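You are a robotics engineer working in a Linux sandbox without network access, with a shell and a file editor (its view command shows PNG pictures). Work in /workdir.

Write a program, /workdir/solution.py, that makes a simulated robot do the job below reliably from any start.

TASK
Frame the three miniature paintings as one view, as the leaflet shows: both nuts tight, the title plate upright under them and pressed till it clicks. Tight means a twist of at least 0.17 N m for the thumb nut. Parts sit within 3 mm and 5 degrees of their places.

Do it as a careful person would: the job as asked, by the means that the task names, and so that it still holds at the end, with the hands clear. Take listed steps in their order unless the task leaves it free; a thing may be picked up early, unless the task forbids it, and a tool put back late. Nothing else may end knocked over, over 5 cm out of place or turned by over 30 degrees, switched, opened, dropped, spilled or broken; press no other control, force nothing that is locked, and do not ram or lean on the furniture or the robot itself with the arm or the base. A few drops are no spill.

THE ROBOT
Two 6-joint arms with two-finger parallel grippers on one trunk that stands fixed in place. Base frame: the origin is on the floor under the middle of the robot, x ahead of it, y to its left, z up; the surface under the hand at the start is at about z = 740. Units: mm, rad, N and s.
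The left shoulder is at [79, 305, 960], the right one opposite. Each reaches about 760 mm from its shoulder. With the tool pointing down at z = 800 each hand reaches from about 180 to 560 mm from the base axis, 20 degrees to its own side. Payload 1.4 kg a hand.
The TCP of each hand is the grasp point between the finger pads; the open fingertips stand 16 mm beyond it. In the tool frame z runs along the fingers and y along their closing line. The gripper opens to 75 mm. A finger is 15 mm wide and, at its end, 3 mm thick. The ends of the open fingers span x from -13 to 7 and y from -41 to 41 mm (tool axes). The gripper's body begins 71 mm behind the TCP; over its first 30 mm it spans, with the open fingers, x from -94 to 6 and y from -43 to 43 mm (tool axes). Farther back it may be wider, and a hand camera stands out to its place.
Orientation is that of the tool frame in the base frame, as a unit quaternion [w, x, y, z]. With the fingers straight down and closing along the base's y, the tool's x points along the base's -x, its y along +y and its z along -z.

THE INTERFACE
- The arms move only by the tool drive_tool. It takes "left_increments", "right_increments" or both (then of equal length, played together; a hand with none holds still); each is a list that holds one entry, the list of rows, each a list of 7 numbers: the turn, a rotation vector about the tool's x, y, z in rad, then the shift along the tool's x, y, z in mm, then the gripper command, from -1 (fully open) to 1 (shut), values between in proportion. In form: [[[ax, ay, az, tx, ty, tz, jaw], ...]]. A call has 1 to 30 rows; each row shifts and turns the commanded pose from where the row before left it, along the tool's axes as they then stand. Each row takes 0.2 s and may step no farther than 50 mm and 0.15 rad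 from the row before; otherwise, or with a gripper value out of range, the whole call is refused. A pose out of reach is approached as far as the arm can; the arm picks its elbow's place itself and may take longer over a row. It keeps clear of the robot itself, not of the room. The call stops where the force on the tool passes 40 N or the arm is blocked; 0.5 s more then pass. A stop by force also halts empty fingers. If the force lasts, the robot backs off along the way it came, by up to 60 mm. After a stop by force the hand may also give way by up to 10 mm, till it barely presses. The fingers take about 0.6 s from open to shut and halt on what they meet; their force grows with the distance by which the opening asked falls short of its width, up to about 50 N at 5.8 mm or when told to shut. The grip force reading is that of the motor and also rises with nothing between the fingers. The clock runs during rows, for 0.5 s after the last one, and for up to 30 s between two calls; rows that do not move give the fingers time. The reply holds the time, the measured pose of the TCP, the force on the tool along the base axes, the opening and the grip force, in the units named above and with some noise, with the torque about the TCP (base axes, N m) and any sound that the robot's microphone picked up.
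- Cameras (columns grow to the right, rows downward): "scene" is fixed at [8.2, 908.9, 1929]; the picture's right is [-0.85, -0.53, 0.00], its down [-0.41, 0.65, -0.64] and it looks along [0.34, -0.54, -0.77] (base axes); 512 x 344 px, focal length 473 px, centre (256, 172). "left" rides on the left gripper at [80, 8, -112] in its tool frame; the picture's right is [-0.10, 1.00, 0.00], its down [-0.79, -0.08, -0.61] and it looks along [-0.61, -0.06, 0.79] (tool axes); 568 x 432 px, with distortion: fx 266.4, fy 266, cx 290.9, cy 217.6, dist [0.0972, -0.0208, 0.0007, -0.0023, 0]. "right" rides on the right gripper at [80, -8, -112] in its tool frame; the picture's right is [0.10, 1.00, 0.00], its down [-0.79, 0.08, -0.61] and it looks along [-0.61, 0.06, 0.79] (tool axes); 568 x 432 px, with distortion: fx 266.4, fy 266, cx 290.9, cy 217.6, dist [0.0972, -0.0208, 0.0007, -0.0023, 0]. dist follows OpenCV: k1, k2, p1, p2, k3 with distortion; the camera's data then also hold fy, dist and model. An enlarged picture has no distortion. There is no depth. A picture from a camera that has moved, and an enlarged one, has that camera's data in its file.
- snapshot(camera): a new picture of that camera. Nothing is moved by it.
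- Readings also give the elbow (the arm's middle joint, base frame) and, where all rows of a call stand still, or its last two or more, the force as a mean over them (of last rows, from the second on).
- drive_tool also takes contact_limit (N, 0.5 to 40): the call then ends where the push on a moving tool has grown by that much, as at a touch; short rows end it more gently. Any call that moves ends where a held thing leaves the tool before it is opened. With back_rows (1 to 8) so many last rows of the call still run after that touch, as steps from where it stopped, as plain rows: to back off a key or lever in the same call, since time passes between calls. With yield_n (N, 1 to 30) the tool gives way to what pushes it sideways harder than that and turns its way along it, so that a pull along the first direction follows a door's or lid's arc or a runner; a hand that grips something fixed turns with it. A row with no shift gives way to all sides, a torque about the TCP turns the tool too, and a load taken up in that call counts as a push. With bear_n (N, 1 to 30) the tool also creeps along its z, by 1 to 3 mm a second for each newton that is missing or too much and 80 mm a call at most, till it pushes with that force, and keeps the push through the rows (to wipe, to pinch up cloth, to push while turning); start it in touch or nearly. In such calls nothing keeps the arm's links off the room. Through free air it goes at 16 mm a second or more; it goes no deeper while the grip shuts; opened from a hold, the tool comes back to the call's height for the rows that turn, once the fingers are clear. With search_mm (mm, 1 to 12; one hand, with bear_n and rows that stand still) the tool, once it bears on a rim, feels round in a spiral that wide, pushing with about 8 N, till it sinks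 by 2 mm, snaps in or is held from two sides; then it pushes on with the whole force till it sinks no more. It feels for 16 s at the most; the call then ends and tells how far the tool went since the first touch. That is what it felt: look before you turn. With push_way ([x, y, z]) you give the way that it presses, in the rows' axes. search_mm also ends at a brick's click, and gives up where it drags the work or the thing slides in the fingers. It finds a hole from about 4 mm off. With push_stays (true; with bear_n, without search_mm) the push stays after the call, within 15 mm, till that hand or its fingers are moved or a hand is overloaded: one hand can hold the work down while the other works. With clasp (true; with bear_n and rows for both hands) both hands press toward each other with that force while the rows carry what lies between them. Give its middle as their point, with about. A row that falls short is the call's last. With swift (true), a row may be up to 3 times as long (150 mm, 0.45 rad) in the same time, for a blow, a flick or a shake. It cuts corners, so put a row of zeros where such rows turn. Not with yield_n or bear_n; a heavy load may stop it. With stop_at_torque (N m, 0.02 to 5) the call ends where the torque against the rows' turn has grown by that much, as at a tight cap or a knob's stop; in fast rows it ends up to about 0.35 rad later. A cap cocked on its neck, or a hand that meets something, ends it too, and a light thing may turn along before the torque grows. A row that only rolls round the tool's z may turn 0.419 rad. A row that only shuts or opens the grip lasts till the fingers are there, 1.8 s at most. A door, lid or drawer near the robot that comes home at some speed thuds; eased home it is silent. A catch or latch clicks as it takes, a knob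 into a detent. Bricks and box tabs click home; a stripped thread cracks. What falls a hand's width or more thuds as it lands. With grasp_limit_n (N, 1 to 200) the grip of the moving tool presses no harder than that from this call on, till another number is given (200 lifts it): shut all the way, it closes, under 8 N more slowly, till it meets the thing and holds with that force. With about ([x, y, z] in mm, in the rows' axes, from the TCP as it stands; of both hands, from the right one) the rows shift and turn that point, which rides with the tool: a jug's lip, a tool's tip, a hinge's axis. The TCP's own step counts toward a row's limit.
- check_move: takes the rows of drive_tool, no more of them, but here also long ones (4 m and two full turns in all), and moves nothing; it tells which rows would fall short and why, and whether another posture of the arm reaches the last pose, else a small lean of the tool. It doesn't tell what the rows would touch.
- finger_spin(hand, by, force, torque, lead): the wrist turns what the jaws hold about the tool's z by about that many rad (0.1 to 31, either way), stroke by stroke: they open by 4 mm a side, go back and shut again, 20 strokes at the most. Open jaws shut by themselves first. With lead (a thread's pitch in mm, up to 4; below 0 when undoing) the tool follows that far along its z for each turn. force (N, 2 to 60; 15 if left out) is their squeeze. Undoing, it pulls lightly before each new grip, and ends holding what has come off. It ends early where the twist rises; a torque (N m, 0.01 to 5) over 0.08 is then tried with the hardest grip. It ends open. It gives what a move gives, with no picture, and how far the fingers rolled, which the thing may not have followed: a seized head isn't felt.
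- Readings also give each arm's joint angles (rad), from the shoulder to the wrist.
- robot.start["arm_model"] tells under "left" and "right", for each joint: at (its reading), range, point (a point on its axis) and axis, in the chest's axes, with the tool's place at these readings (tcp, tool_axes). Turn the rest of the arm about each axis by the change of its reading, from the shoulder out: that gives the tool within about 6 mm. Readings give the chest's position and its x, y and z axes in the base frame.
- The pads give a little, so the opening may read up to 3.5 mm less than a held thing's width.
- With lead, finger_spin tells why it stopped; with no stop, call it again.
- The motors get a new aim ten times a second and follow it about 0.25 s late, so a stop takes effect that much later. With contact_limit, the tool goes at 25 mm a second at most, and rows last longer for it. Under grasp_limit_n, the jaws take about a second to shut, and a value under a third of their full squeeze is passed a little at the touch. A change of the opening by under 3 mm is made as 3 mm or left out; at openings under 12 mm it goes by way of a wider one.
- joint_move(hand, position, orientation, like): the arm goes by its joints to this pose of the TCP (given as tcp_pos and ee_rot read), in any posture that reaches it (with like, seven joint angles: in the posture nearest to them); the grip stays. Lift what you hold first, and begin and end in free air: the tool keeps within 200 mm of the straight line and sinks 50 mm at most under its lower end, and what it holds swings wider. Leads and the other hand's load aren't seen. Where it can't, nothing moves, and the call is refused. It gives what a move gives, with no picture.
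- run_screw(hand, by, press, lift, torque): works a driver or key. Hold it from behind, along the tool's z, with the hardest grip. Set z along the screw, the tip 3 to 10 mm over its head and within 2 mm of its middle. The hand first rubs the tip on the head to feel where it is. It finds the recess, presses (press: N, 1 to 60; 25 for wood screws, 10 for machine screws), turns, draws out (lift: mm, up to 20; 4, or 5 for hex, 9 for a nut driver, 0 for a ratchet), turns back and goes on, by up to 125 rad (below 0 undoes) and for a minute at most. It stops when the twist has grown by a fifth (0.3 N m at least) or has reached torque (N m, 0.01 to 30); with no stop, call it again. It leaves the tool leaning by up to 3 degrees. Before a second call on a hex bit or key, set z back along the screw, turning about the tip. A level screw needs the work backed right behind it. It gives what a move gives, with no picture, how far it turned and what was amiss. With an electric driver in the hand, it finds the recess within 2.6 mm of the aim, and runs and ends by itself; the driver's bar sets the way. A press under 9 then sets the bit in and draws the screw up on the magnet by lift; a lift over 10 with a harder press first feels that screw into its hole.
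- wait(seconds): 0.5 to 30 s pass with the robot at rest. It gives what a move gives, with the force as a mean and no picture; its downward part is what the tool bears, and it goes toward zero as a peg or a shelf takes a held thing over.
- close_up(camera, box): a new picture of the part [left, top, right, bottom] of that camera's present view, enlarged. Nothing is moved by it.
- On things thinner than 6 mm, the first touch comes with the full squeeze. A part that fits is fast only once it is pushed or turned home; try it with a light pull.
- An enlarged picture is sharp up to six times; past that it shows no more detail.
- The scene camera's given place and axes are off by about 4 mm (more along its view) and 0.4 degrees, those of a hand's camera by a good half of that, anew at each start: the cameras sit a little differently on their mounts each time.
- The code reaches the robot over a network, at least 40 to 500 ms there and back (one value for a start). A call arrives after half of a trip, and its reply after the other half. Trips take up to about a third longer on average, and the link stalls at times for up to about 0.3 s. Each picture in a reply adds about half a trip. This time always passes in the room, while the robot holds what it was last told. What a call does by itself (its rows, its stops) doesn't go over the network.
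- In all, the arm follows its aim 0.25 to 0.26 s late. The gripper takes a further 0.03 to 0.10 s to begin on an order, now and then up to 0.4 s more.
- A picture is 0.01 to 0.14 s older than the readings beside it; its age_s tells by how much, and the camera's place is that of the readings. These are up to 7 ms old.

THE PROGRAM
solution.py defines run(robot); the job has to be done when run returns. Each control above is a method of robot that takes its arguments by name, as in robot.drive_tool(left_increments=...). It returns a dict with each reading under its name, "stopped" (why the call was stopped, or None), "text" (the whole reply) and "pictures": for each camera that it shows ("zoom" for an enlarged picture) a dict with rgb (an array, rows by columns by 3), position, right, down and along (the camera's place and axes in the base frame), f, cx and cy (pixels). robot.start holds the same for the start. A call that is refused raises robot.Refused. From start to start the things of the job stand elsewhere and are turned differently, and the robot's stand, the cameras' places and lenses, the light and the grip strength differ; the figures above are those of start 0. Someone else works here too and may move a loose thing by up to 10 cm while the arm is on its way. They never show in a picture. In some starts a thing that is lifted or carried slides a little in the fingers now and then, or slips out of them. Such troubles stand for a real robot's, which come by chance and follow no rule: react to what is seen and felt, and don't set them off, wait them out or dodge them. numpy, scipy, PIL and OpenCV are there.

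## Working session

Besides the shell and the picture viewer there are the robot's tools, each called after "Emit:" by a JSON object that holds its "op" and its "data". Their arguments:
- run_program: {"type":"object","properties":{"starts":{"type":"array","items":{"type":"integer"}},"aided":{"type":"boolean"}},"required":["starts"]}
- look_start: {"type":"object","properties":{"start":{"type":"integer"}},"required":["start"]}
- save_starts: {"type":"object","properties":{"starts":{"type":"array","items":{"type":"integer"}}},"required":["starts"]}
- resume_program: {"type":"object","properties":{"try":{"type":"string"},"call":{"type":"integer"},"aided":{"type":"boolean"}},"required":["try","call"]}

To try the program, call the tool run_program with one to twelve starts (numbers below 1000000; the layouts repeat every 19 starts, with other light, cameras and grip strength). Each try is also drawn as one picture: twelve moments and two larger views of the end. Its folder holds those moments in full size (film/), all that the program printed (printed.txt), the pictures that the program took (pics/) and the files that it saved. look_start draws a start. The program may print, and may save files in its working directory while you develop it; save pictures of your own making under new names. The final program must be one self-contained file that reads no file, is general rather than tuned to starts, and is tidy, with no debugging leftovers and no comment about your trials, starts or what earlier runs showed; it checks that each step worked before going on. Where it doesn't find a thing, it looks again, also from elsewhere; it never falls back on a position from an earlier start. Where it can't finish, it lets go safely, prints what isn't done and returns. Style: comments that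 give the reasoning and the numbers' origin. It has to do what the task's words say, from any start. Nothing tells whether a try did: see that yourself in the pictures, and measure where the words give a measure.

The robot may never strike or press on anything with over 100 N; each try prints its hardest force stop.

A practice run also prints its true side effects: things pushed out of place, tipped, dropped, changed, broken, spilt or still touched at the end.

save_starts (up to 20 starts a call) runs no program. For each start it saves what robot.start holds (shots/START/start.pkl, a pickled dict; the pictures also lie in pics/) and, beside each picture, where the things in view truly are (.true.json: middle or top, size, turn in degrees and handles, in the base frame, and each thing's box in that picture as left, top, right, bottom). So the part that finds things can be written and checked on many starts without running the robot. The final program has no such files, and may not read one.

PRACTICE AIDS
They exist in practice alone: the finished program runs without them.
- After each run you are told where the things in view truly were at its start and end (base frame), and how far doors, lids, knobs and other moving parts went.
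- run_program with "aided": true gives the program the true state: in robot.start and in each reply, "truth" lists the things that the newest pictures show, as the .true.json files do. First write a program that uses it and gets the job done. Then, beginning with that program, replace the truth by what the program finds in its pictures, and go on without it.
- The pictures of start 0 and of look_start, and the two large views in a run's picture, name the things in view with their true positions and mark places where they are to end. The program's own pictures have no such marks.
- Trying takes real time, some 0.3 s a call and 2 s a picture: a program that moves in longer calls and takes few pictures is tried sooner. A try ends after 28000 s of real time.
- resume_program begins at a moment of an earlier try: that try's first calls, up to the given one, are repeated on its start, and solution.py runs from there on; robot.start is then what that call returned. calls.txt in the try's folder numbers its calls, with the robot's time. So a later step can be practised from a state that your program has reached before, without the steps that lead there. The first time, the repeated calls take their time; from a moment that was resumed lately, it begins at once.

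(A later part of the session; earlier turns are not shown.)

```bash
cd /workdir; cat src/c_vision.py
```

```text
# ---------------------------------------------------------------------------------------------
# Seeing. A thing is a union of convex solids. Its pose is found by laying the edges that it
# should show over the picture and sliding them onto the colour steps that are there.

# Typical colours in even light. Only the direction of a step between two of them is used, in
# log-chroma, which a camera's colour cast and exposure leave alone. None: colour not foreseeable.
PAINTS = dict(table=(112, 160, 135), wood=(228, 197, 145), card=(208, 205, 197), rail=(130, 80, 60),
              brass=(160, 130, 35), steel=(170, 175, 185), white=(235, 235, 235), yellow=(245, 210, 60),
              blue=(50, 110, 210), green=(50, 160, 65), sky=None, hole=None, mirror=None, finger=None)
PAINT = {name: i for i, name in enumerate(PAINTS)}
CHROMA = unit(np.array([[1, -1, 0], [0.5, 0.5, -1]])).T


def log_colour(rgb):
    return np.log(np.asarray(rgb, np.float32) + 20)  # the offset keeps the grain of dark pixels small


def shear(rgb):
    """Log-chroma (u, v). v runs from blue to yellow; u from green to red, sheared so that sun and shade share it."""
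    return log_colour(rgb) @ (CHROMA @ [[1, 0], [-0.3, 1]]).astype(np.float32)


TINT = np.array([log_colour(c) @ CHROMA if c else (np.nan, np.nan) for c in PAINTS.values()])
WARM = [PAINT[name] for name in ('wood', 'card', 'rail')]  # these never look as green as the table


class Solid:
    """The convex hull of some points. Each edge is kept with the normals of its two faces."""

    def __init__(self, points, paint):
        points = np.array(points, float)
        hull = ConvexHull(points)
        self.paint = paint
        self.points = points[hull.vertices]
        self.planes = hull.equations[np.unique(hull.equations.round(4) + 0.0, axis=0, return_index=True)[1]]
        self.middle = (points.min(0) + points.max(0)) / 2
        self.radius = length(points - self.middle).max()
        found = []
        for i, (corners, beside) in enumerate(zip(hull.simplices, hull.neighbors)):
            for k in range(3):
                a, b = hull.equations[i, :3], hull.equations[beside[k], :3]
                if beside[k] > i and a @ b < 0.9999:
                    found.append([points[corners[k - 1]], points[corners[k - 2]], a, b])
        self.edges = np.array(found).reshape(-1, 4, 3)


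def box(x, y, size, low, high, paint, bevel=0.0):
    levels = (low, 0), (high - bevel, 0), (high, bevel)
    return Solid([(x + i * (size[0] / 2 - b), y + j * (size[1] / 2 - b), z)
                  for z, b in levels for i in (-1, 1) for j in (-1, 1)], paint)


def peg(x, y, widths, levels, paint, sides=16):
    """A round solid that has these widths, or this one, at these heights."""
    radii = np.broadcast_to(widths, len(levels)) / (1 + np.cos(np.pi / sides))  # the polygon's mean radius is the circle's
    return Solid([(x + r * np.cos(a), y + r * np.sin(a), z)
                  for r, z in zip(radii, levels) for a in np.arange(sides) * 2 * np.pi / sides], paint)


def block(low, high):
    """A box to keep clear of: its pose and half its size."""
    return shift(*np.add(low, high) / 2), np.subtract(high, low) / 2


class Shape:
    def __init__(self, solids, blocks=None):
        self.solids = solids
        self.blocks = blocks or [block(s.points.min(0), s.points.max(0)) for s in solids if np.ptp(s.points[:, 2]) > 2]
        self.edges = np.concatenate([s.edges for s in solids])
        points = np.concatenate([s.points for s in solids])
        self.low, self.high = points.min(0), points.max(0)
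        self.corners = np.array(list(itertools.product(*zip(self.low, self.high))))


def cast(rays, bodies):
    """Distance, paint, normal and body number of what unit rays from the origin hit first.
    Behind all bodies lies the table."""
    n = len(rays)
    distance, paint = np.full(n, 1e6), np.full(n, PAINT['table'])
    normal, body = np.zeros((n, 3)), np.full(n, -1)
    for number, (shape, T) in enumerate(bodies):
        origin, ways = inv(T)[:3, 3], rays @ T[:3, :3]
        for solid in shape.solids:
            to = solid.middle - origin
            i = np.flatnonzero(to @ to - (ways @ to) ** 2 < solid.radius ** 2)
            if not len(i):
                continue
            rate = ways[i] @ solid.planes[:, :3].T + 1e-12
            t = -(solid.planes[:, :3] @ origin + solid.planes[:, 3]) / rate
            entries = np.where(rate < 0, t, -1e9)
            face, entry = entries.argmax(1), entries.max(1)
            hit = (entry < np.where(rate > 0, t, 1e9).min(1)) & (entry > 0) & (entry < distance[i])
            i = i[hit]
            distance[i], paint[i], body[i] = entry[hit], PAINT[solid.paint], number
            normal[i] = solid.planes[face[hit], :3] @ T[:3, :3].T
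    return distance, paint, normal, body


class View:
    """A picture, the pose of its camera, and a mask of what the gripper hides."""

    def __init__(self, picture, arm=None):
        self.picture, self.arm = picture, arm
        rgb = np.asarray(picture['rgb'])
        self.height, self.width = rgb.shape[:2]
        self.f = picture['f']
        self.image = cv2.GaussianBlur(rgb.astype(np.float32), (0, 0), 0.7)
        self.free = np.ones(rgb.shape[:2], np.float32)
        # In the sun, colours burn out channel by channel, at a level that differs between pictures.
        self.white = np.maximum(np.percentile(self.image[::3, ::3], 99.7, axis=(0, 1)), 205) - 10
        self.burnt = cv2.dilate((self.image > self.white).any(-1).astype(np.float32), np.ones((5, 5)))
        u, _, v = np.linalg.svd(np.array([picture[k] for k in ('right', 'down', 'along')], float).T)
        self.pose = shift(*picture['position'])
        self.pose[:3, :3] = u @ v

    def pixels(self, points):
        """Where points given in the camera's frame lie in the picture."""
        p, z = self.picture, np.maximum(points[..., 2], 1.0)
        x, y = points[..., 0] / z, points[..., 1] / z
        if p.get('dist') is not None:
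            k1, k2, p1, p2, k3 = p['dist']
            r = np.minimum(x * x + y * y, 2.5)  # the lens model folds back beyond the picture's corners
            g = 1 + r * (k1 + r * (k2 + r * k3))
            x, y = x * g + 2 * p1 * x * y + p2 * (r + 2 * x * x), y * g + p1 * (r + 2 * y * y) + 2 * p2 * x * y
        return np.stack([p['cx'] + p['f'] * x, p['cy'] + p.get('fy', p['f']) * y], -1) - 0.5

    def project(self, points):
        return self.pixels(apply(inv(self.pose), points))

    def sample(self, uv, image=None):
        """Values at a table (rows, columns, 2) of pixel places; 0 outside the picture."""
        uv = np.clip(uv, -9, 9999).astype(np.float32)
        return cv2.remap(self.image if image is None else image, uv[..., 0], uv[..., 1], cv2.INTER_LINEAR)

    def shows(self, uv):
        if not uv.size:
            return np.zeros(uv.shape[:-1], bool)
        return self.sample(np.atleast_3d(uv.T).T if uv.ndim < 3 else uv, self.free).reshape(uv.shape[:-1]) > 0.99

    def hide(self, hulls, margin):
        """Masks convex hulls given in the camera's frame, with a margin in pixels."""
        mask = np.zeros(self.free.shape, np.uint8)
        for points in hulls:
            points = (points[:, None] + points).reshape(-1, 3) / 2  # midpoints follow the lens's bend
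            uv = np.clip(self.pixels(points[points[:, 2] > 15]), -9000, 9000)
            if len(uv):
                cv2.fillConvexPoly(mask, cv2.convexHull(uv.astype(np.int32)), 1)
        self.free[cv2.distanceTransform(1 - mask, cv2.DIST_L2, 3) <= margin] = 0


class Outline:
    """Points, some `gap` pixels apart, on the edges that a shape shows among other bodies."""

    def __init__(self, view, shape, T, others, gap):
        bodies = [(s, inv(view.pose) @ M) for s, M in [(shape, T), *others]]
        M = bodies[0][1]
        a, b = apply(M, shape.edges[:, 0]), apply(M, shape.edges[:, 1])
        n1, n2 = shape.edges[:, 2] @ M[:3, :3].T, shape.edges[:, 3] @ M[:3, :3].T
        seen1, seen2 = (a * n1).sum(1) < 0, (a * n2).sum(1) < 0
        keep = (seen1 ^ seen2) | (seen1 & seen2 & ((n1 * n2).sum(1) < 0.5))  # silhouettes and sharp creases
        a, b = a[keep], b[keep]
        nearest = np.maximum(np.minimum(a[:, 2], b[:, 2]), 90)
        counts = np.clip(np.ceil(2 * length(b - a) * view.f / nearest / gap), 1, 600).astype(int)
        edge = np.repeat(np.arange(len(a)), counts)
        step = (b - a)[edge] / counts[edge, None]
        X = a[edge] + step * (np.arange(len(edge)) - (np.cumsum(counts) - counts)[edge] + 0.5)[:, None]
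        uv, along = view.pixels(X), view.pixels(X + step / 2) - view.pixels(X - step / 2)
        run = np.cumsum(np.minimum(length(along) / gap * np.where(counts[edge] > 2, 1, 1.5), 1))
        keep = (np.diff(np.floor(run), prepend=0) > 0) & (X[:, 2] > 20)
        keep[keep] = view.shows(uv[keep])
        X, uv, along, step = X[keep], uv[keep], unit(along[keep]), step[keep]
        across = np.stack([-along[:, 1], along[:, 0]], 1)

        # Two rays, just either side of each point, tell if it is in sight and what meets there.
        ray, far, spread = unit(X), length(X), 1.2 / view.f
        side = unit(np.cross(ray, step))
        side *= spread * np.sign(((view.pixels(X + side) - uv) * across).sum(1))[:, None]
        (da, db), (pa, pb), (na, nb), (ba, bb) = (
            np.split(v, 2) for v in cast(unit(np.concatenate([ray + side, ray - side])), bodies))
        slack = 6 * spread * far + 0.3
        own = ((ba == 0) & (abs(da - far) < slack)) | ((bb == 0) & (abs(db - far) < slack))
        marked = (pa != pb) | ((na * nb).sum(1) < 0.6) | (abs(da - db) > 2 * slack + 2)
        horizon = ((pa == PAINT['sky']) | (pb == PAINT['sky'])) & (ba == bb) & ((na * nb).sum(1) > 0.6)  # not straight
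        keep = own & marked & ~horizon & (np.minimum(da, db) > far - slack)
        self.view, self.gap = view, gap
        self.points, self.uv, self.across = apply(inv(M), X[keep]), uv[keep], across[keep]
        # The steps in colour that are due: as they are, and with one side or the other burnt out to white.
        (ta, wa), (tb, wb) = ((TINT[p], TINT[p] * (p == PAINT['rail'])[:, None]) for p in (pa[keep], pb[keep]))
        tints = np.nan_to_num([ta - tb, wa - tb, ta - wb]) * (pa != pb)[keep, None]
        self.tints = (unit(tints) * (length(tints) > 0.12)[..., None]).astype(np.float32)
        on_table = (pa == PAINT['table']) | (pb == PAINT['table'])
        self.warm_side = (on_table * (1 * np.isin(pa, WARM) - np.isin(pb, WARM)))[keep]
        self.weight = np.where(pa == pb, 0.4, 1.0)[keep]  # mere shading is the weaker witness
        if keep.any():  # and glare on both sides of an edge is next to none
            sides = view.sample(self.uv[:, None] + self.across[:, None] * np.c_[[-2.5, 2.5]])
            self.weight[((sides > view.white).sum(-1) > 1).all(1)] *= 0.2

    def response(self, a, b, burnt, which=slice(None)):
        """How much the step from colours b to colours a (points, tries, 3) is the one foreseen."""
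        step = log_colour(a) - log_colour(b)
        light, colour = step.mean(-1), step @ CHROMA.astype(np.float32)
        plain, a_white, b_white = self.tints[:, which, None]
        tints = np.stack(np.broadcast_arrays(plain, np.where(light[..., None] > 0, a_white, b_white)))
        along = (colour * tints).sum(-1)
        # A step in brightness alone, as at a shadow's edge, counts little where a colour step is due.
        r = np.where(tints.any(-1), np.maximum(along + np.minimum(0.35 * abs(light), 0.03 + abs(along)), 0),
                     0.6 * np.hypot(light, length(colour)))
        return np.maximum(r[0], r[1] * burnt)

    def steps(self, reach):
        """Offsets and strengths (0..1) of the five best colour steps across each point."""
        offsets = np.arange(-reach - 1, reach + 2.0)
        line = self.uv[:, None] + offsets[:, None] * self.across[:, None]
        aside = self.across[:, None, ::-1] * [1, -1] * self.gap / 3
        colours = sum(self.view.sample(line + k * aside) for k in (-1, 0, 1)) / 3
        free = self.view.shows(line)
        burnt = self.view.sample(line[:, 1:-1], self.view.burnt)
        r = self.response(colours[:, 2:], colours[:, :-2], burnt) * (free[:, 2:] & free[:, :-2])
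        before, here, after = r[:, :-2], r[:, 1:-1], r[:, 2:]
        strength = np.where((here >= before) & (here > after), here, 0)
        if self.view.arm.table_green is not None:  # a shadow's edge or a plank's joint has the table on both sides
            warmth = np.clip((shear(colours)[..., 0] - self.view.arm.table_green) / 0.06, 0.1, 1)
            side = self.warm_side[:, None]
            strength *= np.where(side > 0, warmth[:, 4:], np.where(side < 0, warmth[:, :-4], 1))
        strength = np.maximum(strength - 0.7 * np.median(r, axis=1, keepdims=True), 0)  # less the grain
        place = offsets[2:-2] + 0.5 * (before - after) / np.minimum(before - 2 * here + after, -1e-9)
        best = np.argsort(-strength, 1)[:, :5]
        place, s = np.take_along_axis(place, best, 1), np.take_along_axis(strength, best, 1)
        return place, s * s / (s * s + 0.05 ** 2) * np.sqrt(np.minimum(s / 0.3, 1))

    def jacobian(self, T, pivot):
        """Pixels that each point moves across its edge for a twist of the pivot frame."""
        small = np.array([1e-2] * 3 + [1e-4] * 3)
        moved = inv(self.view.pose) @ pivot @ twist(np.vstack([np.zeros(6), np.diag(small)])) @ inv(pivot) @ T
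        uv = self.view.pixels(apply(moved, self.points))
        return ((uv[1:] - uv[0]) * self.across).sum(-1).T / small


class Fit:
    """pose; score, the share of the foreseen edges that are there; support, their number;
    info, the information that they give on a twist of the pivot frame."""

    def __init__(self, pose, score=0.0, support=0.0, info=None, outlines=(), hits=None):
        self.pose, self.score, self.support, self.info = pose, score, support, info
        self.outlines, self.hits = outlines, hits


def refine(views, shape, T, spread, others=(), pivot=None, start=None, reaches=(12, 6, 3), gap=6):
    """The pose near T that fits best. spread: how far it may be off along the pivot's six axes."""
    pivot = T if pivot is None else pivot
    prior = np.diag(np.asarray(spread, float) ** -2)
    pose = T if start is None else start
    for reach in reaches:
        outlines = [o for o in (Outline(v, shape, pose, others, gap) for v in views) if len(o.uv)]
        if not outlines:
            return Fit(pose)
        so_far = untwist(inv(pivot) @ pose @ inv(T) @ pivot)
        frame = pivot @ twist(so_far)
        J = np.concatenate([o.jacobian(pose, frame) for o in outlines])
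        weight = np.concatenate([o.weight for o in outlines])
        place, strength = (np.concatenate(v) for v in zip(*[o.steps(reach + 3) for o in outlines]))
        d = np.zeros(6)
        # Each point is drawn to the steps near it; "near" narrows as the fit settles.
        for near in np.geomspace(reach / 2, max(reach / 6, 0.6), 6):
            off = place - (J @ d)[:, None]
            pull = strength * np.exp(-0.5 * (off / near) ** 2)
            total = pull.sum(1)
            weighted = J.T * (weight * total / (total + 0.08) / (2 * near) ** 2)
            info = weighted @ J
            d += np.linalg.solve(info + prior, weighted @ ((pull * off).sum(1) / (total + 1e-9)) - prior @ (so_far + d))
        pose = frame @ twist(d) @ inv(frame) @ pose
    hits = (strength * np.exp(-0.5 * (place - (J @ d)[:, None]) ** 2)).max(1)
    return Fit(pose, weight @ hits / weight.sum(), weight @ hits, info, outlines, hits)


def search(view, shape, T, offsets, others=(), pivot=None, keep=3, blur=2.0):
    """The few best, and clearly different, of the poses T moved by twists of the pivot."""
    pivot = T if pivot is None else pivot
    outline = Outline(view, shape, T, others, 10)
    if len(outline.uv) < 5:
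        return []
    some = np.linspace(0, len(outline.uv) - 1, min(140, len(outline.uv))).astype(int)
    image = cv2.GaussianBlur(view.image, (0, 0), 0.7 * blur)
    poses = pivot @ twist(offsets) @ inv(pivot) @ T
    across, scores, marks = outline.across[some, None] * blur, [], []
    for batch in np.array_split(poses, len(poses) // 2000 + 1):
        uv = view.pixels(apply(inv(view.pose) @ batch, outline.points[some])).swapaxes(0, 1)
        a, b = uv + across, uv - across
        r = outline.response(view.sample(a, image), view.sample(b, image), view.sample(uv, view.burnt), some)
        r *= view.shows(a) & view.shows(b)
        scores.append(outline.weight[some] @ (r / (r + 0.1)))
        marks.append(uv[::len(uv) // 8 + 1])
    scores, marks, best = np.concatenate(scores), np.concatenate(marks, 1), []
    while len(best) < keep and scores.max() > 0:
        k = scores.argmax()
        best.append(poses[k])
        scores[length(marks - marks[:, k:k + 1]).mean(0) < 3 * blur] = 0
    return best


def planar(reach, step, angles=(0.0,)):
    """Twists that cover a square of the xy plane, each with the given turns about z."""
    side = np.arange(-reach, reach + 1e-6, step)
    x, y, angle = grid(side, side, angles)
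    return np.stack([x, y, 0 * x, 0 * x, 0 * x, angle], -1)
```

```bash
cd /workdir; cat src/e_arm.py src/f_table.py
```

```text
# ---------------------------------------------------------------------------------------------
# An arm, with a model of how its readings differ from the truth. The world frame is the
# board's: its origin on the table under the board's middle, x to the right, y away from the robot.

TABLE_HEIGHT = 740.0
OFFSETS, SAG, FOOT, MOUNT = slice(0, 6), slice(6, 12), slice(12, 18), slice(18, 24)
# Expected size of the errors. The joints' zero points are off, most at the wrist; joints sag
# (rad per N m); the foot's place is free, as the board defines the frame; the camera sits off.
ERROR_MEAN = np.r_[np.zeros(6), np.array([0, 0.03, 0.03, 0.3, 0.55, 0]) * DEG, np.zeros(12)]
ERROR_SPREAD = np.r_[np.array([0.3, 0.8, 0.8, 3, 3, 3]) * DEG, np.array([1e-3, 0.06, 0.06, 0.25, 0.3, 1e-3]) * DEG,
                     50, 50, 25, 0.3 * DEG, 0.9 * DEG, 5 * DEG, 2.4, 2.4, 2.4, [0.25 * DEG] * 3]
UNEXPLAINED = np.diag([0.5] * 3 + [0.12 * DEG] * 3) ** 2  # what such a model leaves over, at the tool


class Arm:
    def __init__(self, robot, name):
        self.robot, self.name = robot, name
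        start = robot.start
        model = start['arm_model'][name]
        chest = np.array(start['chest position']).round()
        self.foot = shift(*(chest + np.r_[model['point'][0][:2], model['point'][1][2]]))
        self.outward = np.sign(self.foot[1, 3])
        self.heard_snap = False
        self.take(start)
        self.aim = self.foot @ forward(self.q)  # the commanded pose, from which the rows count
        self.jaw = 75.0
        self.bias = np.zeros(6)  # what the joints are told beyond their aim, against friction and sag
        self.load = None  # the thing in the fingers and the grasp, as last seen
        self.taken = None  # the grasp as it was at first: with the thing squared by the pads, and without
        self.table_green = None  # the table's hue in this arm's camera
        self.mount = inv(self.aim) @ View(start['pictures'][name]).pose
        self.forget()
        self.lens = self.view(start['pictures'][name])  # the plain view, with the open fingers masked
        self.parked = False

    # ----- readings and the error model

    def forget(self):
        self.stand = turn(2, np.pi / 2) @ shift(-500, 0, -TABLE_HEIGHT) @ self.foot  # until the board is found
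        self.errors = ERROR_MEAN.copy()
        self.prior_mean, self.prior_info = ERROR_MEAN.copy(), np.diag(ERROR_SPREAD ** -2)
        self.sightings = []

    def take(self, reply):
        a, s = reply[self.name + '_joint angles'], -self.outward
        self.q = np.array([s * a[0], a[1], a[3], a[4], s * (np.pi / 2 - a[5]), -s * a[6]])
        self.opening = reply[self.name + '_opening']
        self.reply = reply
        self.heard_snap |= bool(re.search('heard.*(snap|click)', reply.get('text', '')))

    def tool_at(self, q, errors=None):
        e = self.errors if errors is None else errors
        return self.stand @ twist(e[FOOT]) @ forward(q + e[OFFSETS] + e[SAG] * weight_torques(q))

    def camera_in_tool(self, errors=None):
        return twist((self.errors if errors is None else errors)[MOUNT]) @ self.mount

    @property
    def pose(self):
        return self.tool_at(self.q)

    @property
    def base(self):
        return self.stand @ twist(self.errors[FOOT])

    def joints(self, T):
        """The readings at which the tool is truly at T, or as near as the joints allow."""
        true = inverse(inv(self.base) @ T)[0]
        q = true - self.errors[OFFSETS] - self.errors[SAG] * weight_torques(true)
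        q[..., 2] = np.maximum(q[..., 2], FOREARM_BEND + 0.03)  # a straight elbow is singular
        return np.clip(q, JOINT_LOW, JOINT_HIGH)

    def room(self, T):
        """How far poses are from the arm's limits: mm of stretch, a degree of a joint counting as 2."""
        q, stretch = inverse(inv(self.base) @ T)
        margin = np.minimum(*[np.minimum(v - JOINT_LOW, JOINT_HIGH - v) for v in (q, q - self.errors[OFFSETS])])
        return np.minimum(stretch, 2 * margin.min(-1) / DEG)

    def learn(self, view, fit, pivot):
        """Takes in a fit of the board, which truly lies at the origin, and refits the model."""
        info = np.linalg.inv(np.linalg.inv(fit.info + 1e-4 * np.eye(6)) + UNEXPLAINED)
        self.sightings.append((view.q, inv(fit.pose) @ view.pose, inv(view.pose) @ pivot, np.linalg.cholesky(info)))
        q, cameras, pivots, roots = (np.array(v) for v in zip(*self.sightings))

        def misfit(e):
            off = untwist(inv(cameras @ pivots) @ self.tool_at(q, e) @ self.camera_in_tool(e) @ pivots)
            return np.einsum('nij,ni->nj', roots, off)

        for turn_number in range(4):
            r = misfit(self.errors)
            J = np.stack([misfit(self.errors + d) - r for d in np.diag(ERROR_SPREAD * 1e-4)], -1) / (ERROR_SPREAD * 1e-4)
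            # From the second round on, a sighting that disagrees with the rest counts for little.
            trust = 1 / (1 + (turn_number > 0) * (r * r).sum(1) / 30)
            self.errors = self.errors - np.linalg.solve(
                np.einsum('n,nia,nib->ab', trust, J, J) + self.prior_info,
                np.einsum('n,nia,ni->a', trust, J, r) + self.prior_info @ (self.errors - self.prior_mean))
        self.misfit = length(misfit(self.errors))

    def fit_fingers(self, view):
        """Measures how the camera sits on the gripper from where the open fingers show."""
        fingers, tool = Shape([Solid(h, 'finger') for h in finger_hulls(view.opening)[:4]]), self.tool_at(view.q)
        fits = [refine([view], fingers, tool, ERROR_SPREAD[MOUNT], start=guess, reaches=(10, 6, 4, 3))
                for guess in search(view, fingers, tool, planar(9, 0.5), keep=2, blur=3)]
        fit = max(fits, key=lambda f: f.score, default=Fit(tool))
        show_fit(fit, 'fingers')  #dev
        if fit.score < 0.25:
            return False
        self.errors[MOUNT] = self.prior_mean[MOUNT] = untwist(inv(fit.pose) @ tool)
        known = np.linalg.inv(fit.info + self.prior_info[MOUNT, MOUNT]) + np.diag([0.4] * 3 + [0] * 3) ** 2
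        self.prior_info[MOUNT, MOUNT] = np.linalg.inv(known)
        return True

    # ----- pictures

    def place(self, view):
        view.pose = self.tool_at(view.q) @ self.camera_in_tool()
        return view

    def view(self, picture, masked=True):
        view = View(picture, self)
        self.q = view.q = inverse(inv(self.foot) @ view.pose @ inv(self.mount))[0]
        view.opening = self.opening
        if masked:
            to_camera = inv(self.camera_in_tool())
            view.hide([apply(to_camera, h) for h in finger_hulls(self.opening) + [GRIPPER_BODY]], 2 + view.f / 90)
        note_view(view)  #dev
        return self.place(view)

    def snapshot(self):
        return self.view(self.robot.snapshot(camera=self.name)['pictures'][self.name])

    def close_up(self, points, most=4.0, masked=True):
        """An enlarged picture of the part of the view that holds these points."""
        size = np.array([self.lens.width, self.lens.height], float)
        uv = np.clip(self.lens.pixels(apply(inv(self.pose @ self.camera_in_tool()), points)), 0, size)
        half = size / 2 * np.clip(((np.ptp(uv, axis=0) + 24) / size).max(), 1 / most, 0.8)
        middle = np.clip((uv.min(0) + uv.max(0)) / 2, half, size - half)
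        reply = self.robot.close_up(camera=self.name, box=np.r_[middle - half, middle + half].tolist())
        return self.view(reply['pictures']['zoom'], masked)

    # ----- motion

    def send(self, aims, jaws=None, **options):
        """Drives through commanded poses, one to a row. Returns why it stopped early, or None."""
        jaws = np.full(len(aims), self.jaw) if jaws is None else jaws
        self.parked = False
        aims = np.concatenate([[self.aim], aims])
        steps = untwist(inv(aims[:-1]) @ aims[1:])
        size = np.maximum(length(steps[:, :3]) / 49, length(steps[:, 3:]) / 0.147)  # in a row's limits
        counts = (size / (3 if options.get('swift') else 1) + 1).astype(int)
        aims = np.concatenate([a @ twist(np.arange(1, n + 1)[:, None] / n * step) for a, step, n in zip(aims, steps, counts)])
        jaws = np.repeat(jaws, counts)
        for i in range(0, len(aims), 30):
            part = aims[i:i + 30]
            steps = untwist(inv(np.concatenate([[self.aim], part[:-1]])) @ part)
            rows = np.c_[steps[:, 3:], steps[:, :3], 1 - np.clip(jaws[i:i + 30], 0, 75) / 37.5]
            self.take(self.robot.drive_tool(**{self.name + '_increments': [rows.tolist()]}, **options))
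            self.aim, self.jaw = part[-1], jaws[i:i + 30][-1]
            note_call(self, rows, options)  #dev
            short = re.search(r'out of reach.*short by ([\d.]+) mm', self.reply['text'])
            trouble = self.reply['stopped'] or (short and float(short[1]) > 4 and short[0])
            if trouble:  # the next rows then count from where the arm got to
                self.aim, self.bias = self.foot @ forward(self.q), np.zeros(6)
                return trouble
        return None

    def follow(self, path, speed=40.0, jaw=None, rest=0, **options):
        """Drives through a list of joint readings, `speed` mm a row at most, easing in and out."""
        path = np.vstack([inverse(inv(self.foot) @ self.aim)[0], path])
        path = np.vstack([np.linspace(a, b, int(abs(b - a).max() / 0.03) + 1, endpoint=False)
                          for a, b in zip(path, path[1:])] + [path[-1]])
        poses = forward(path)
        steps = untwist(inv(poses[:-1]) @ poses[1:])
        # 350 mm to the radian keeps a row's turn under the limit of 0.15 rad at any speed used.
        way = np.r_[0, np.cumsum(np.maximum(length(steps[:, :3]), 350 * length(steps[:, 3:])) + 1e-9)]
        count = int(way[-1] / speed + 0.999) + 2 * (way[-1] > speed)
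        pace = np.minimum(np.minimum(np.arange(count) + 1, count - np.arange(count)), 3) if count else np.ones(1)
        marks = np.r_[np.cumsum(pace) / pace.sum() * way[-1], [way[-1]] * rest]
        aims = self.foot @ forward(np.stack([np.interp(marks, way, v) for v in path.T], -1))
        return self.send(aims, None if jaw is None else np.full(len(aims), float(jaw)), **options)

    @property
    def target(self):
        """The true pose that the arm was last sent to."""
        return self.tool_at(inverse(inv(self.foot) @ self.aim)[0] - self.bias)

    def within_reach(self, T):
        """Poses that are too far out, drawn in toward the arm's foot."""
        for _ in range(2):
            short = np.maximum(3 - inverse(inv(self.base) @ T)[1], 0)
            way = unit((self.base[:3, 3] - T[..., :3, 3]) * [1, 1, 0]) * short[..., None]
            T = shift(way[..., 0], way[..., 1]) @ T
        return T

    def glide(self, *poses, speed=12.0, **options):
        """Moves in straight lines through true poses."""
        path = [a @ twist(np.linspace(0, 1, 9)[1:, None] * untwist(inv(a) @ b)) for a, b in zip((self.target,) + poses, poses)]
        return self.follow(self.joints(np.concatenate(path)) + self.bias, speed, **options)

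    def steer(self, poses, **options):
        """Drives through true poses, one to a row."""
        return self.send(self.foot @ forward(self.joints(poses.reshape(-1, 4, 4)) + self.bias), **options)

    def miss(self, T, points):
        """How far points of the tool are from where they are at T: the most sideways, and each in height."""
        off = apply(self.pose, points) - apply(T, points)
        return length(off[:, :2]).max(), off[:, 2]

    def height(self, T):
        """How much higher the pads are than at T."""
        return self.miss(T, [PAD[:3, 3]])[1][0]

    def miss_by(self, change):
        return length((forward(self.q + change) - forward(self.q))[:3, 3])

    def arrive(self, T, within, points=((0, 0, 10),), tries=4):
        """Comes down to T until these points of the tool are within so much, sideways and in height.
        Joints stick and then jump, so small nudges do not work. Coming down anew each time, they
        trail alike each time, and a further descent has none of them to turn round."""
        for attempt in range(tries):
            if self.glide(shift(z=10) @ T, T, speed=5):
                return False
            aside, up = self.miss(T, points)
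            say('arrive', (apply(self.pose, points) - apply(T, points)).mean(0), '%.1f' % aside)  #dev
            if aside < within[0] and abs(up.mean()) < within[1]:
                return True
            if attempt + 1 < tries:
                self.bias = self.bias + (0.7 if attempt else 1) * (self.joints(T) - self.q)
                self.bias /= max(abs(self.bias).max() / (6 * DEG), self.miss_by(self.bias) / 14, 1)  # in case it is blocked
        return False

    def push(self, T, force, point=(0, 0, 10), sway=0.0):
        """Pushes straight down with a point of a tool that is held up at T. Merely aiming lower
        would push outward, too, by half as much and more, and that jams.
        With a sway (mm) the hand circles and turns to and fro meanwhile, to feel for an opening.
        The soft arm drags a part along only while it presses lightly, so the push grows from nothing."""
        q = self.joints(T)
        lean = force_torques(q, point, self.base[:3, :3].T @ -UP * force) / STIFFNESS
        path = [q + lean / 2]
        if sway:
            angle, pads = np.arange(26) * 2 * np.pi / 7, shift(*apply(T, point))
            circle = shift(sway * np.cos(angle), sway * np.sin(angle)) @ pads @ turn(2, sway / 200 * np.sin(1.4 * angle)) @ inv(pads) @ T
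            path = self.joints(circle) + np.linspace(0, 1, len(angle))[:, None] * lean
        return self.send(self.foot @ forward(np.vstack([path, q + lean, q + lean]) + self.bias))

    def relax(self):
        """Stops pushing, so that the hand stays where it is when it lets go."""
        self.follow([self.q + self.bias / 2])

    def grip(self, opening, **options):
        """Opens or shuts the fingers; a row that does only this lasts until they are there."""
        self.send(self.aim[None], np.array([float(opening)]), **options)
# ---------------------------------------------------------------------------------------------
# A map of the table's colours, from any number of views, in which things are looked for.

# Each colour's log-chroma less the table's in the same picture: middle (u, v) and spread (u, v).
COLOURS = dict(table=(0, 0, 0.04, 0.09), card=(0.16, 0, 0.035, 0.08), wood=(0.18, 0.21, 0.035, 0.08),
               rail=(0.27, 0.23, 0.045, 0.13), brass=(0.11, 0.5, 0.05, 0.14), yellow=(-0.03, 0.9, 0.08, 0.28),
               blue=(-0.03, -0.6, 0.08, 0.22), green=(-0.34, 0.1, 0.11, 0.11))
COLOUR = {name: i for i, name in enumerate(COLOURS)}
TABLE_CHROMA = np.array([-0.16, 0.03])  # before a camera's colour cast, which adds up to 0.1


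def table_chroma(view):
    """The table's colour in a view: the commonest one near to what is expected."""
    all_over, chroma = shear(view.image[::4, ::4][view.free[::4, ::4] > 0]), TABLE_CHROMA
    for spread in (0.06, 0.12), (0.04, 0.08), (0.03, 0.06):
        weight = np.exp(-0.5 * (((all_over - chroma) / spread) ** 2).sum(1))
        chroma = (weight @ all_over + 30 * chroma) / (weight.sum() + 30)
    return chroma.astype(np.float32)


def colour_shares(view, rgb):
    """How much each of these colours from a view belongs to each entry of COLOURS."""
    table = np.array(list(COLOURS.values()), np.float32)
    off = (((shear(rgb) - table_chroma(view))[..., None, :] - table[:, :2]) / table[:, 2:]) ** 2
    share = np.exp(-0.5 * off.sum(-1))
    share[(rgb > view.white).all(-1)] = np.eye(len(COLOURS))[COLOUR['card']]  # glare has no colour cast
    return share / (share.sum(-1, keepdims=True) + 0.01)


class TableMap:
    CELL = 2.5

    def __init__(self, views, middle=(0, 50), reach=(800, 470), height=12.0):
        self.origin = np.subtract(middle, reach)
        x, y = np.meshgrid(*(o + np.arange(0, 2 * r, self.CELL) for o, r in zip(self.origin, reach)))
        self.places = np.stack([x, y, 0 * x + height], -1)
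        self.weight, shares = np.zeros(x.shape, np.float32), np.zeros(x.shape + (len(COLOURS),), np.float32)
        for view in views:
            ray = self.places - view.pose[:3, 3]
            steep = -ray[..., 2] / length(ray)
            uv = view.project(self.places)
            seen = view.shows(uv) & (steep > 0.3) & (unit(ray) @ view.pose[:3, 2] > 0.5)
            # Steep and near views count most: in slanting ones a thing's height smears it.
            weight, rgb = (steep ** 3 * np.minimum(view.f / length(ray), 1.2))[seen] ** 2, view.sample(uv)[seen]
            weight *= np.where((rgb > view.white).sum(-1) > 1, 0.15, 1)  # glare may be less from elsewhere
            shares[seen] += weight[:, None] * colour_shares(view, rgb)
            self.weight[seen] += weight
        self.seen = (self.weight > 0).astype(np.float32)
        self.shares = shares / (self.weight[..., None] + 1e-12)

    def share(self, *names):
        return sum(self.shares[..., COLOUR[n]] for n in names)

    @property
    def bare(self):
        """The share of the bare table, which in glare looks like card."""
        return self.share('table') + 0.5 * self.share('card')

    def covered(self, shape, T, margin=0.0):
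        local = apply(inv(T), self.places)[..., :2]
        return ((local > shape.low[:2] - margin) & (local < shape.high[:2] + margin)).all(-1)

    def match(self, inside, ground, size, angles, keep=2, back=np.inf):
        """Scores and poses of rectangles that are `inside` within and have `ground` around them,
        up to `back` along their own y."""
        wide = (int(min(size) / self.CELL) + 24,) * 2
        rows, columns = np.nonzero((cv2.blur(inside, (3, 3)) > 0.4) & (cv2.blur(ground, wide) > 0.15))
        if not len(rows):
            return []
        crop = np.s_[max(rows.min() - 20, 0):rows.max() + 20, max(columns.min() - 20, 0):columns.max() + 20]
        half = int((np.hypot(*size) / 2 + 24) / self.CELL)
        x, y = np.meshgrid(*[np.arange(-half, half + 1) * self.CELL] * 2)
        best, best_angle = np.zeros(inside[crop].shape, np.float32), np.zeros(inside[crop].shape)

        def mean(values, mask):
            # What has not been seen counts as a third of a miss.
            kernel = (mask / mask.sum()).astype(np.float32)
            total, seen = (cv2.filter2D(v[crop], -1, kernel, borderType=cv2.BORDER_CONSTANT) for v in (values, self.seen))
            return total / (seen + (1 - seen) / 3)

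        for angle in angles:
            c, s = np.cos(angle), np.sin(angle)
            out = np.maximum(abs(c * x + s * y) - size[0] / 2, abs(c * y - s * x) - size[1] / 2)
            around = (out > 8) & (out < 20) & (c * y - s * x < back)
            score = mean(inside, out < 0) * np.minimum(mean(ground, around) / 0.9, 1.05)
            best_angle[score > best] = angle
            best = np.maximum(best, score)
        found, places = [], self.places[crop]
        for _ in range(keep):
            k = np.unravel_index(best.argmax(), best.shape)
            found.append((best[k], shift(*places[k][:2]) @ turn(2, best_angle[k])))
            local = abs(apply(inv(found[-1][1]), places)[..., :2])
            best[(local < np.array(size) * [0.8, 0.9]).all(-1)] = 0
        return found
```

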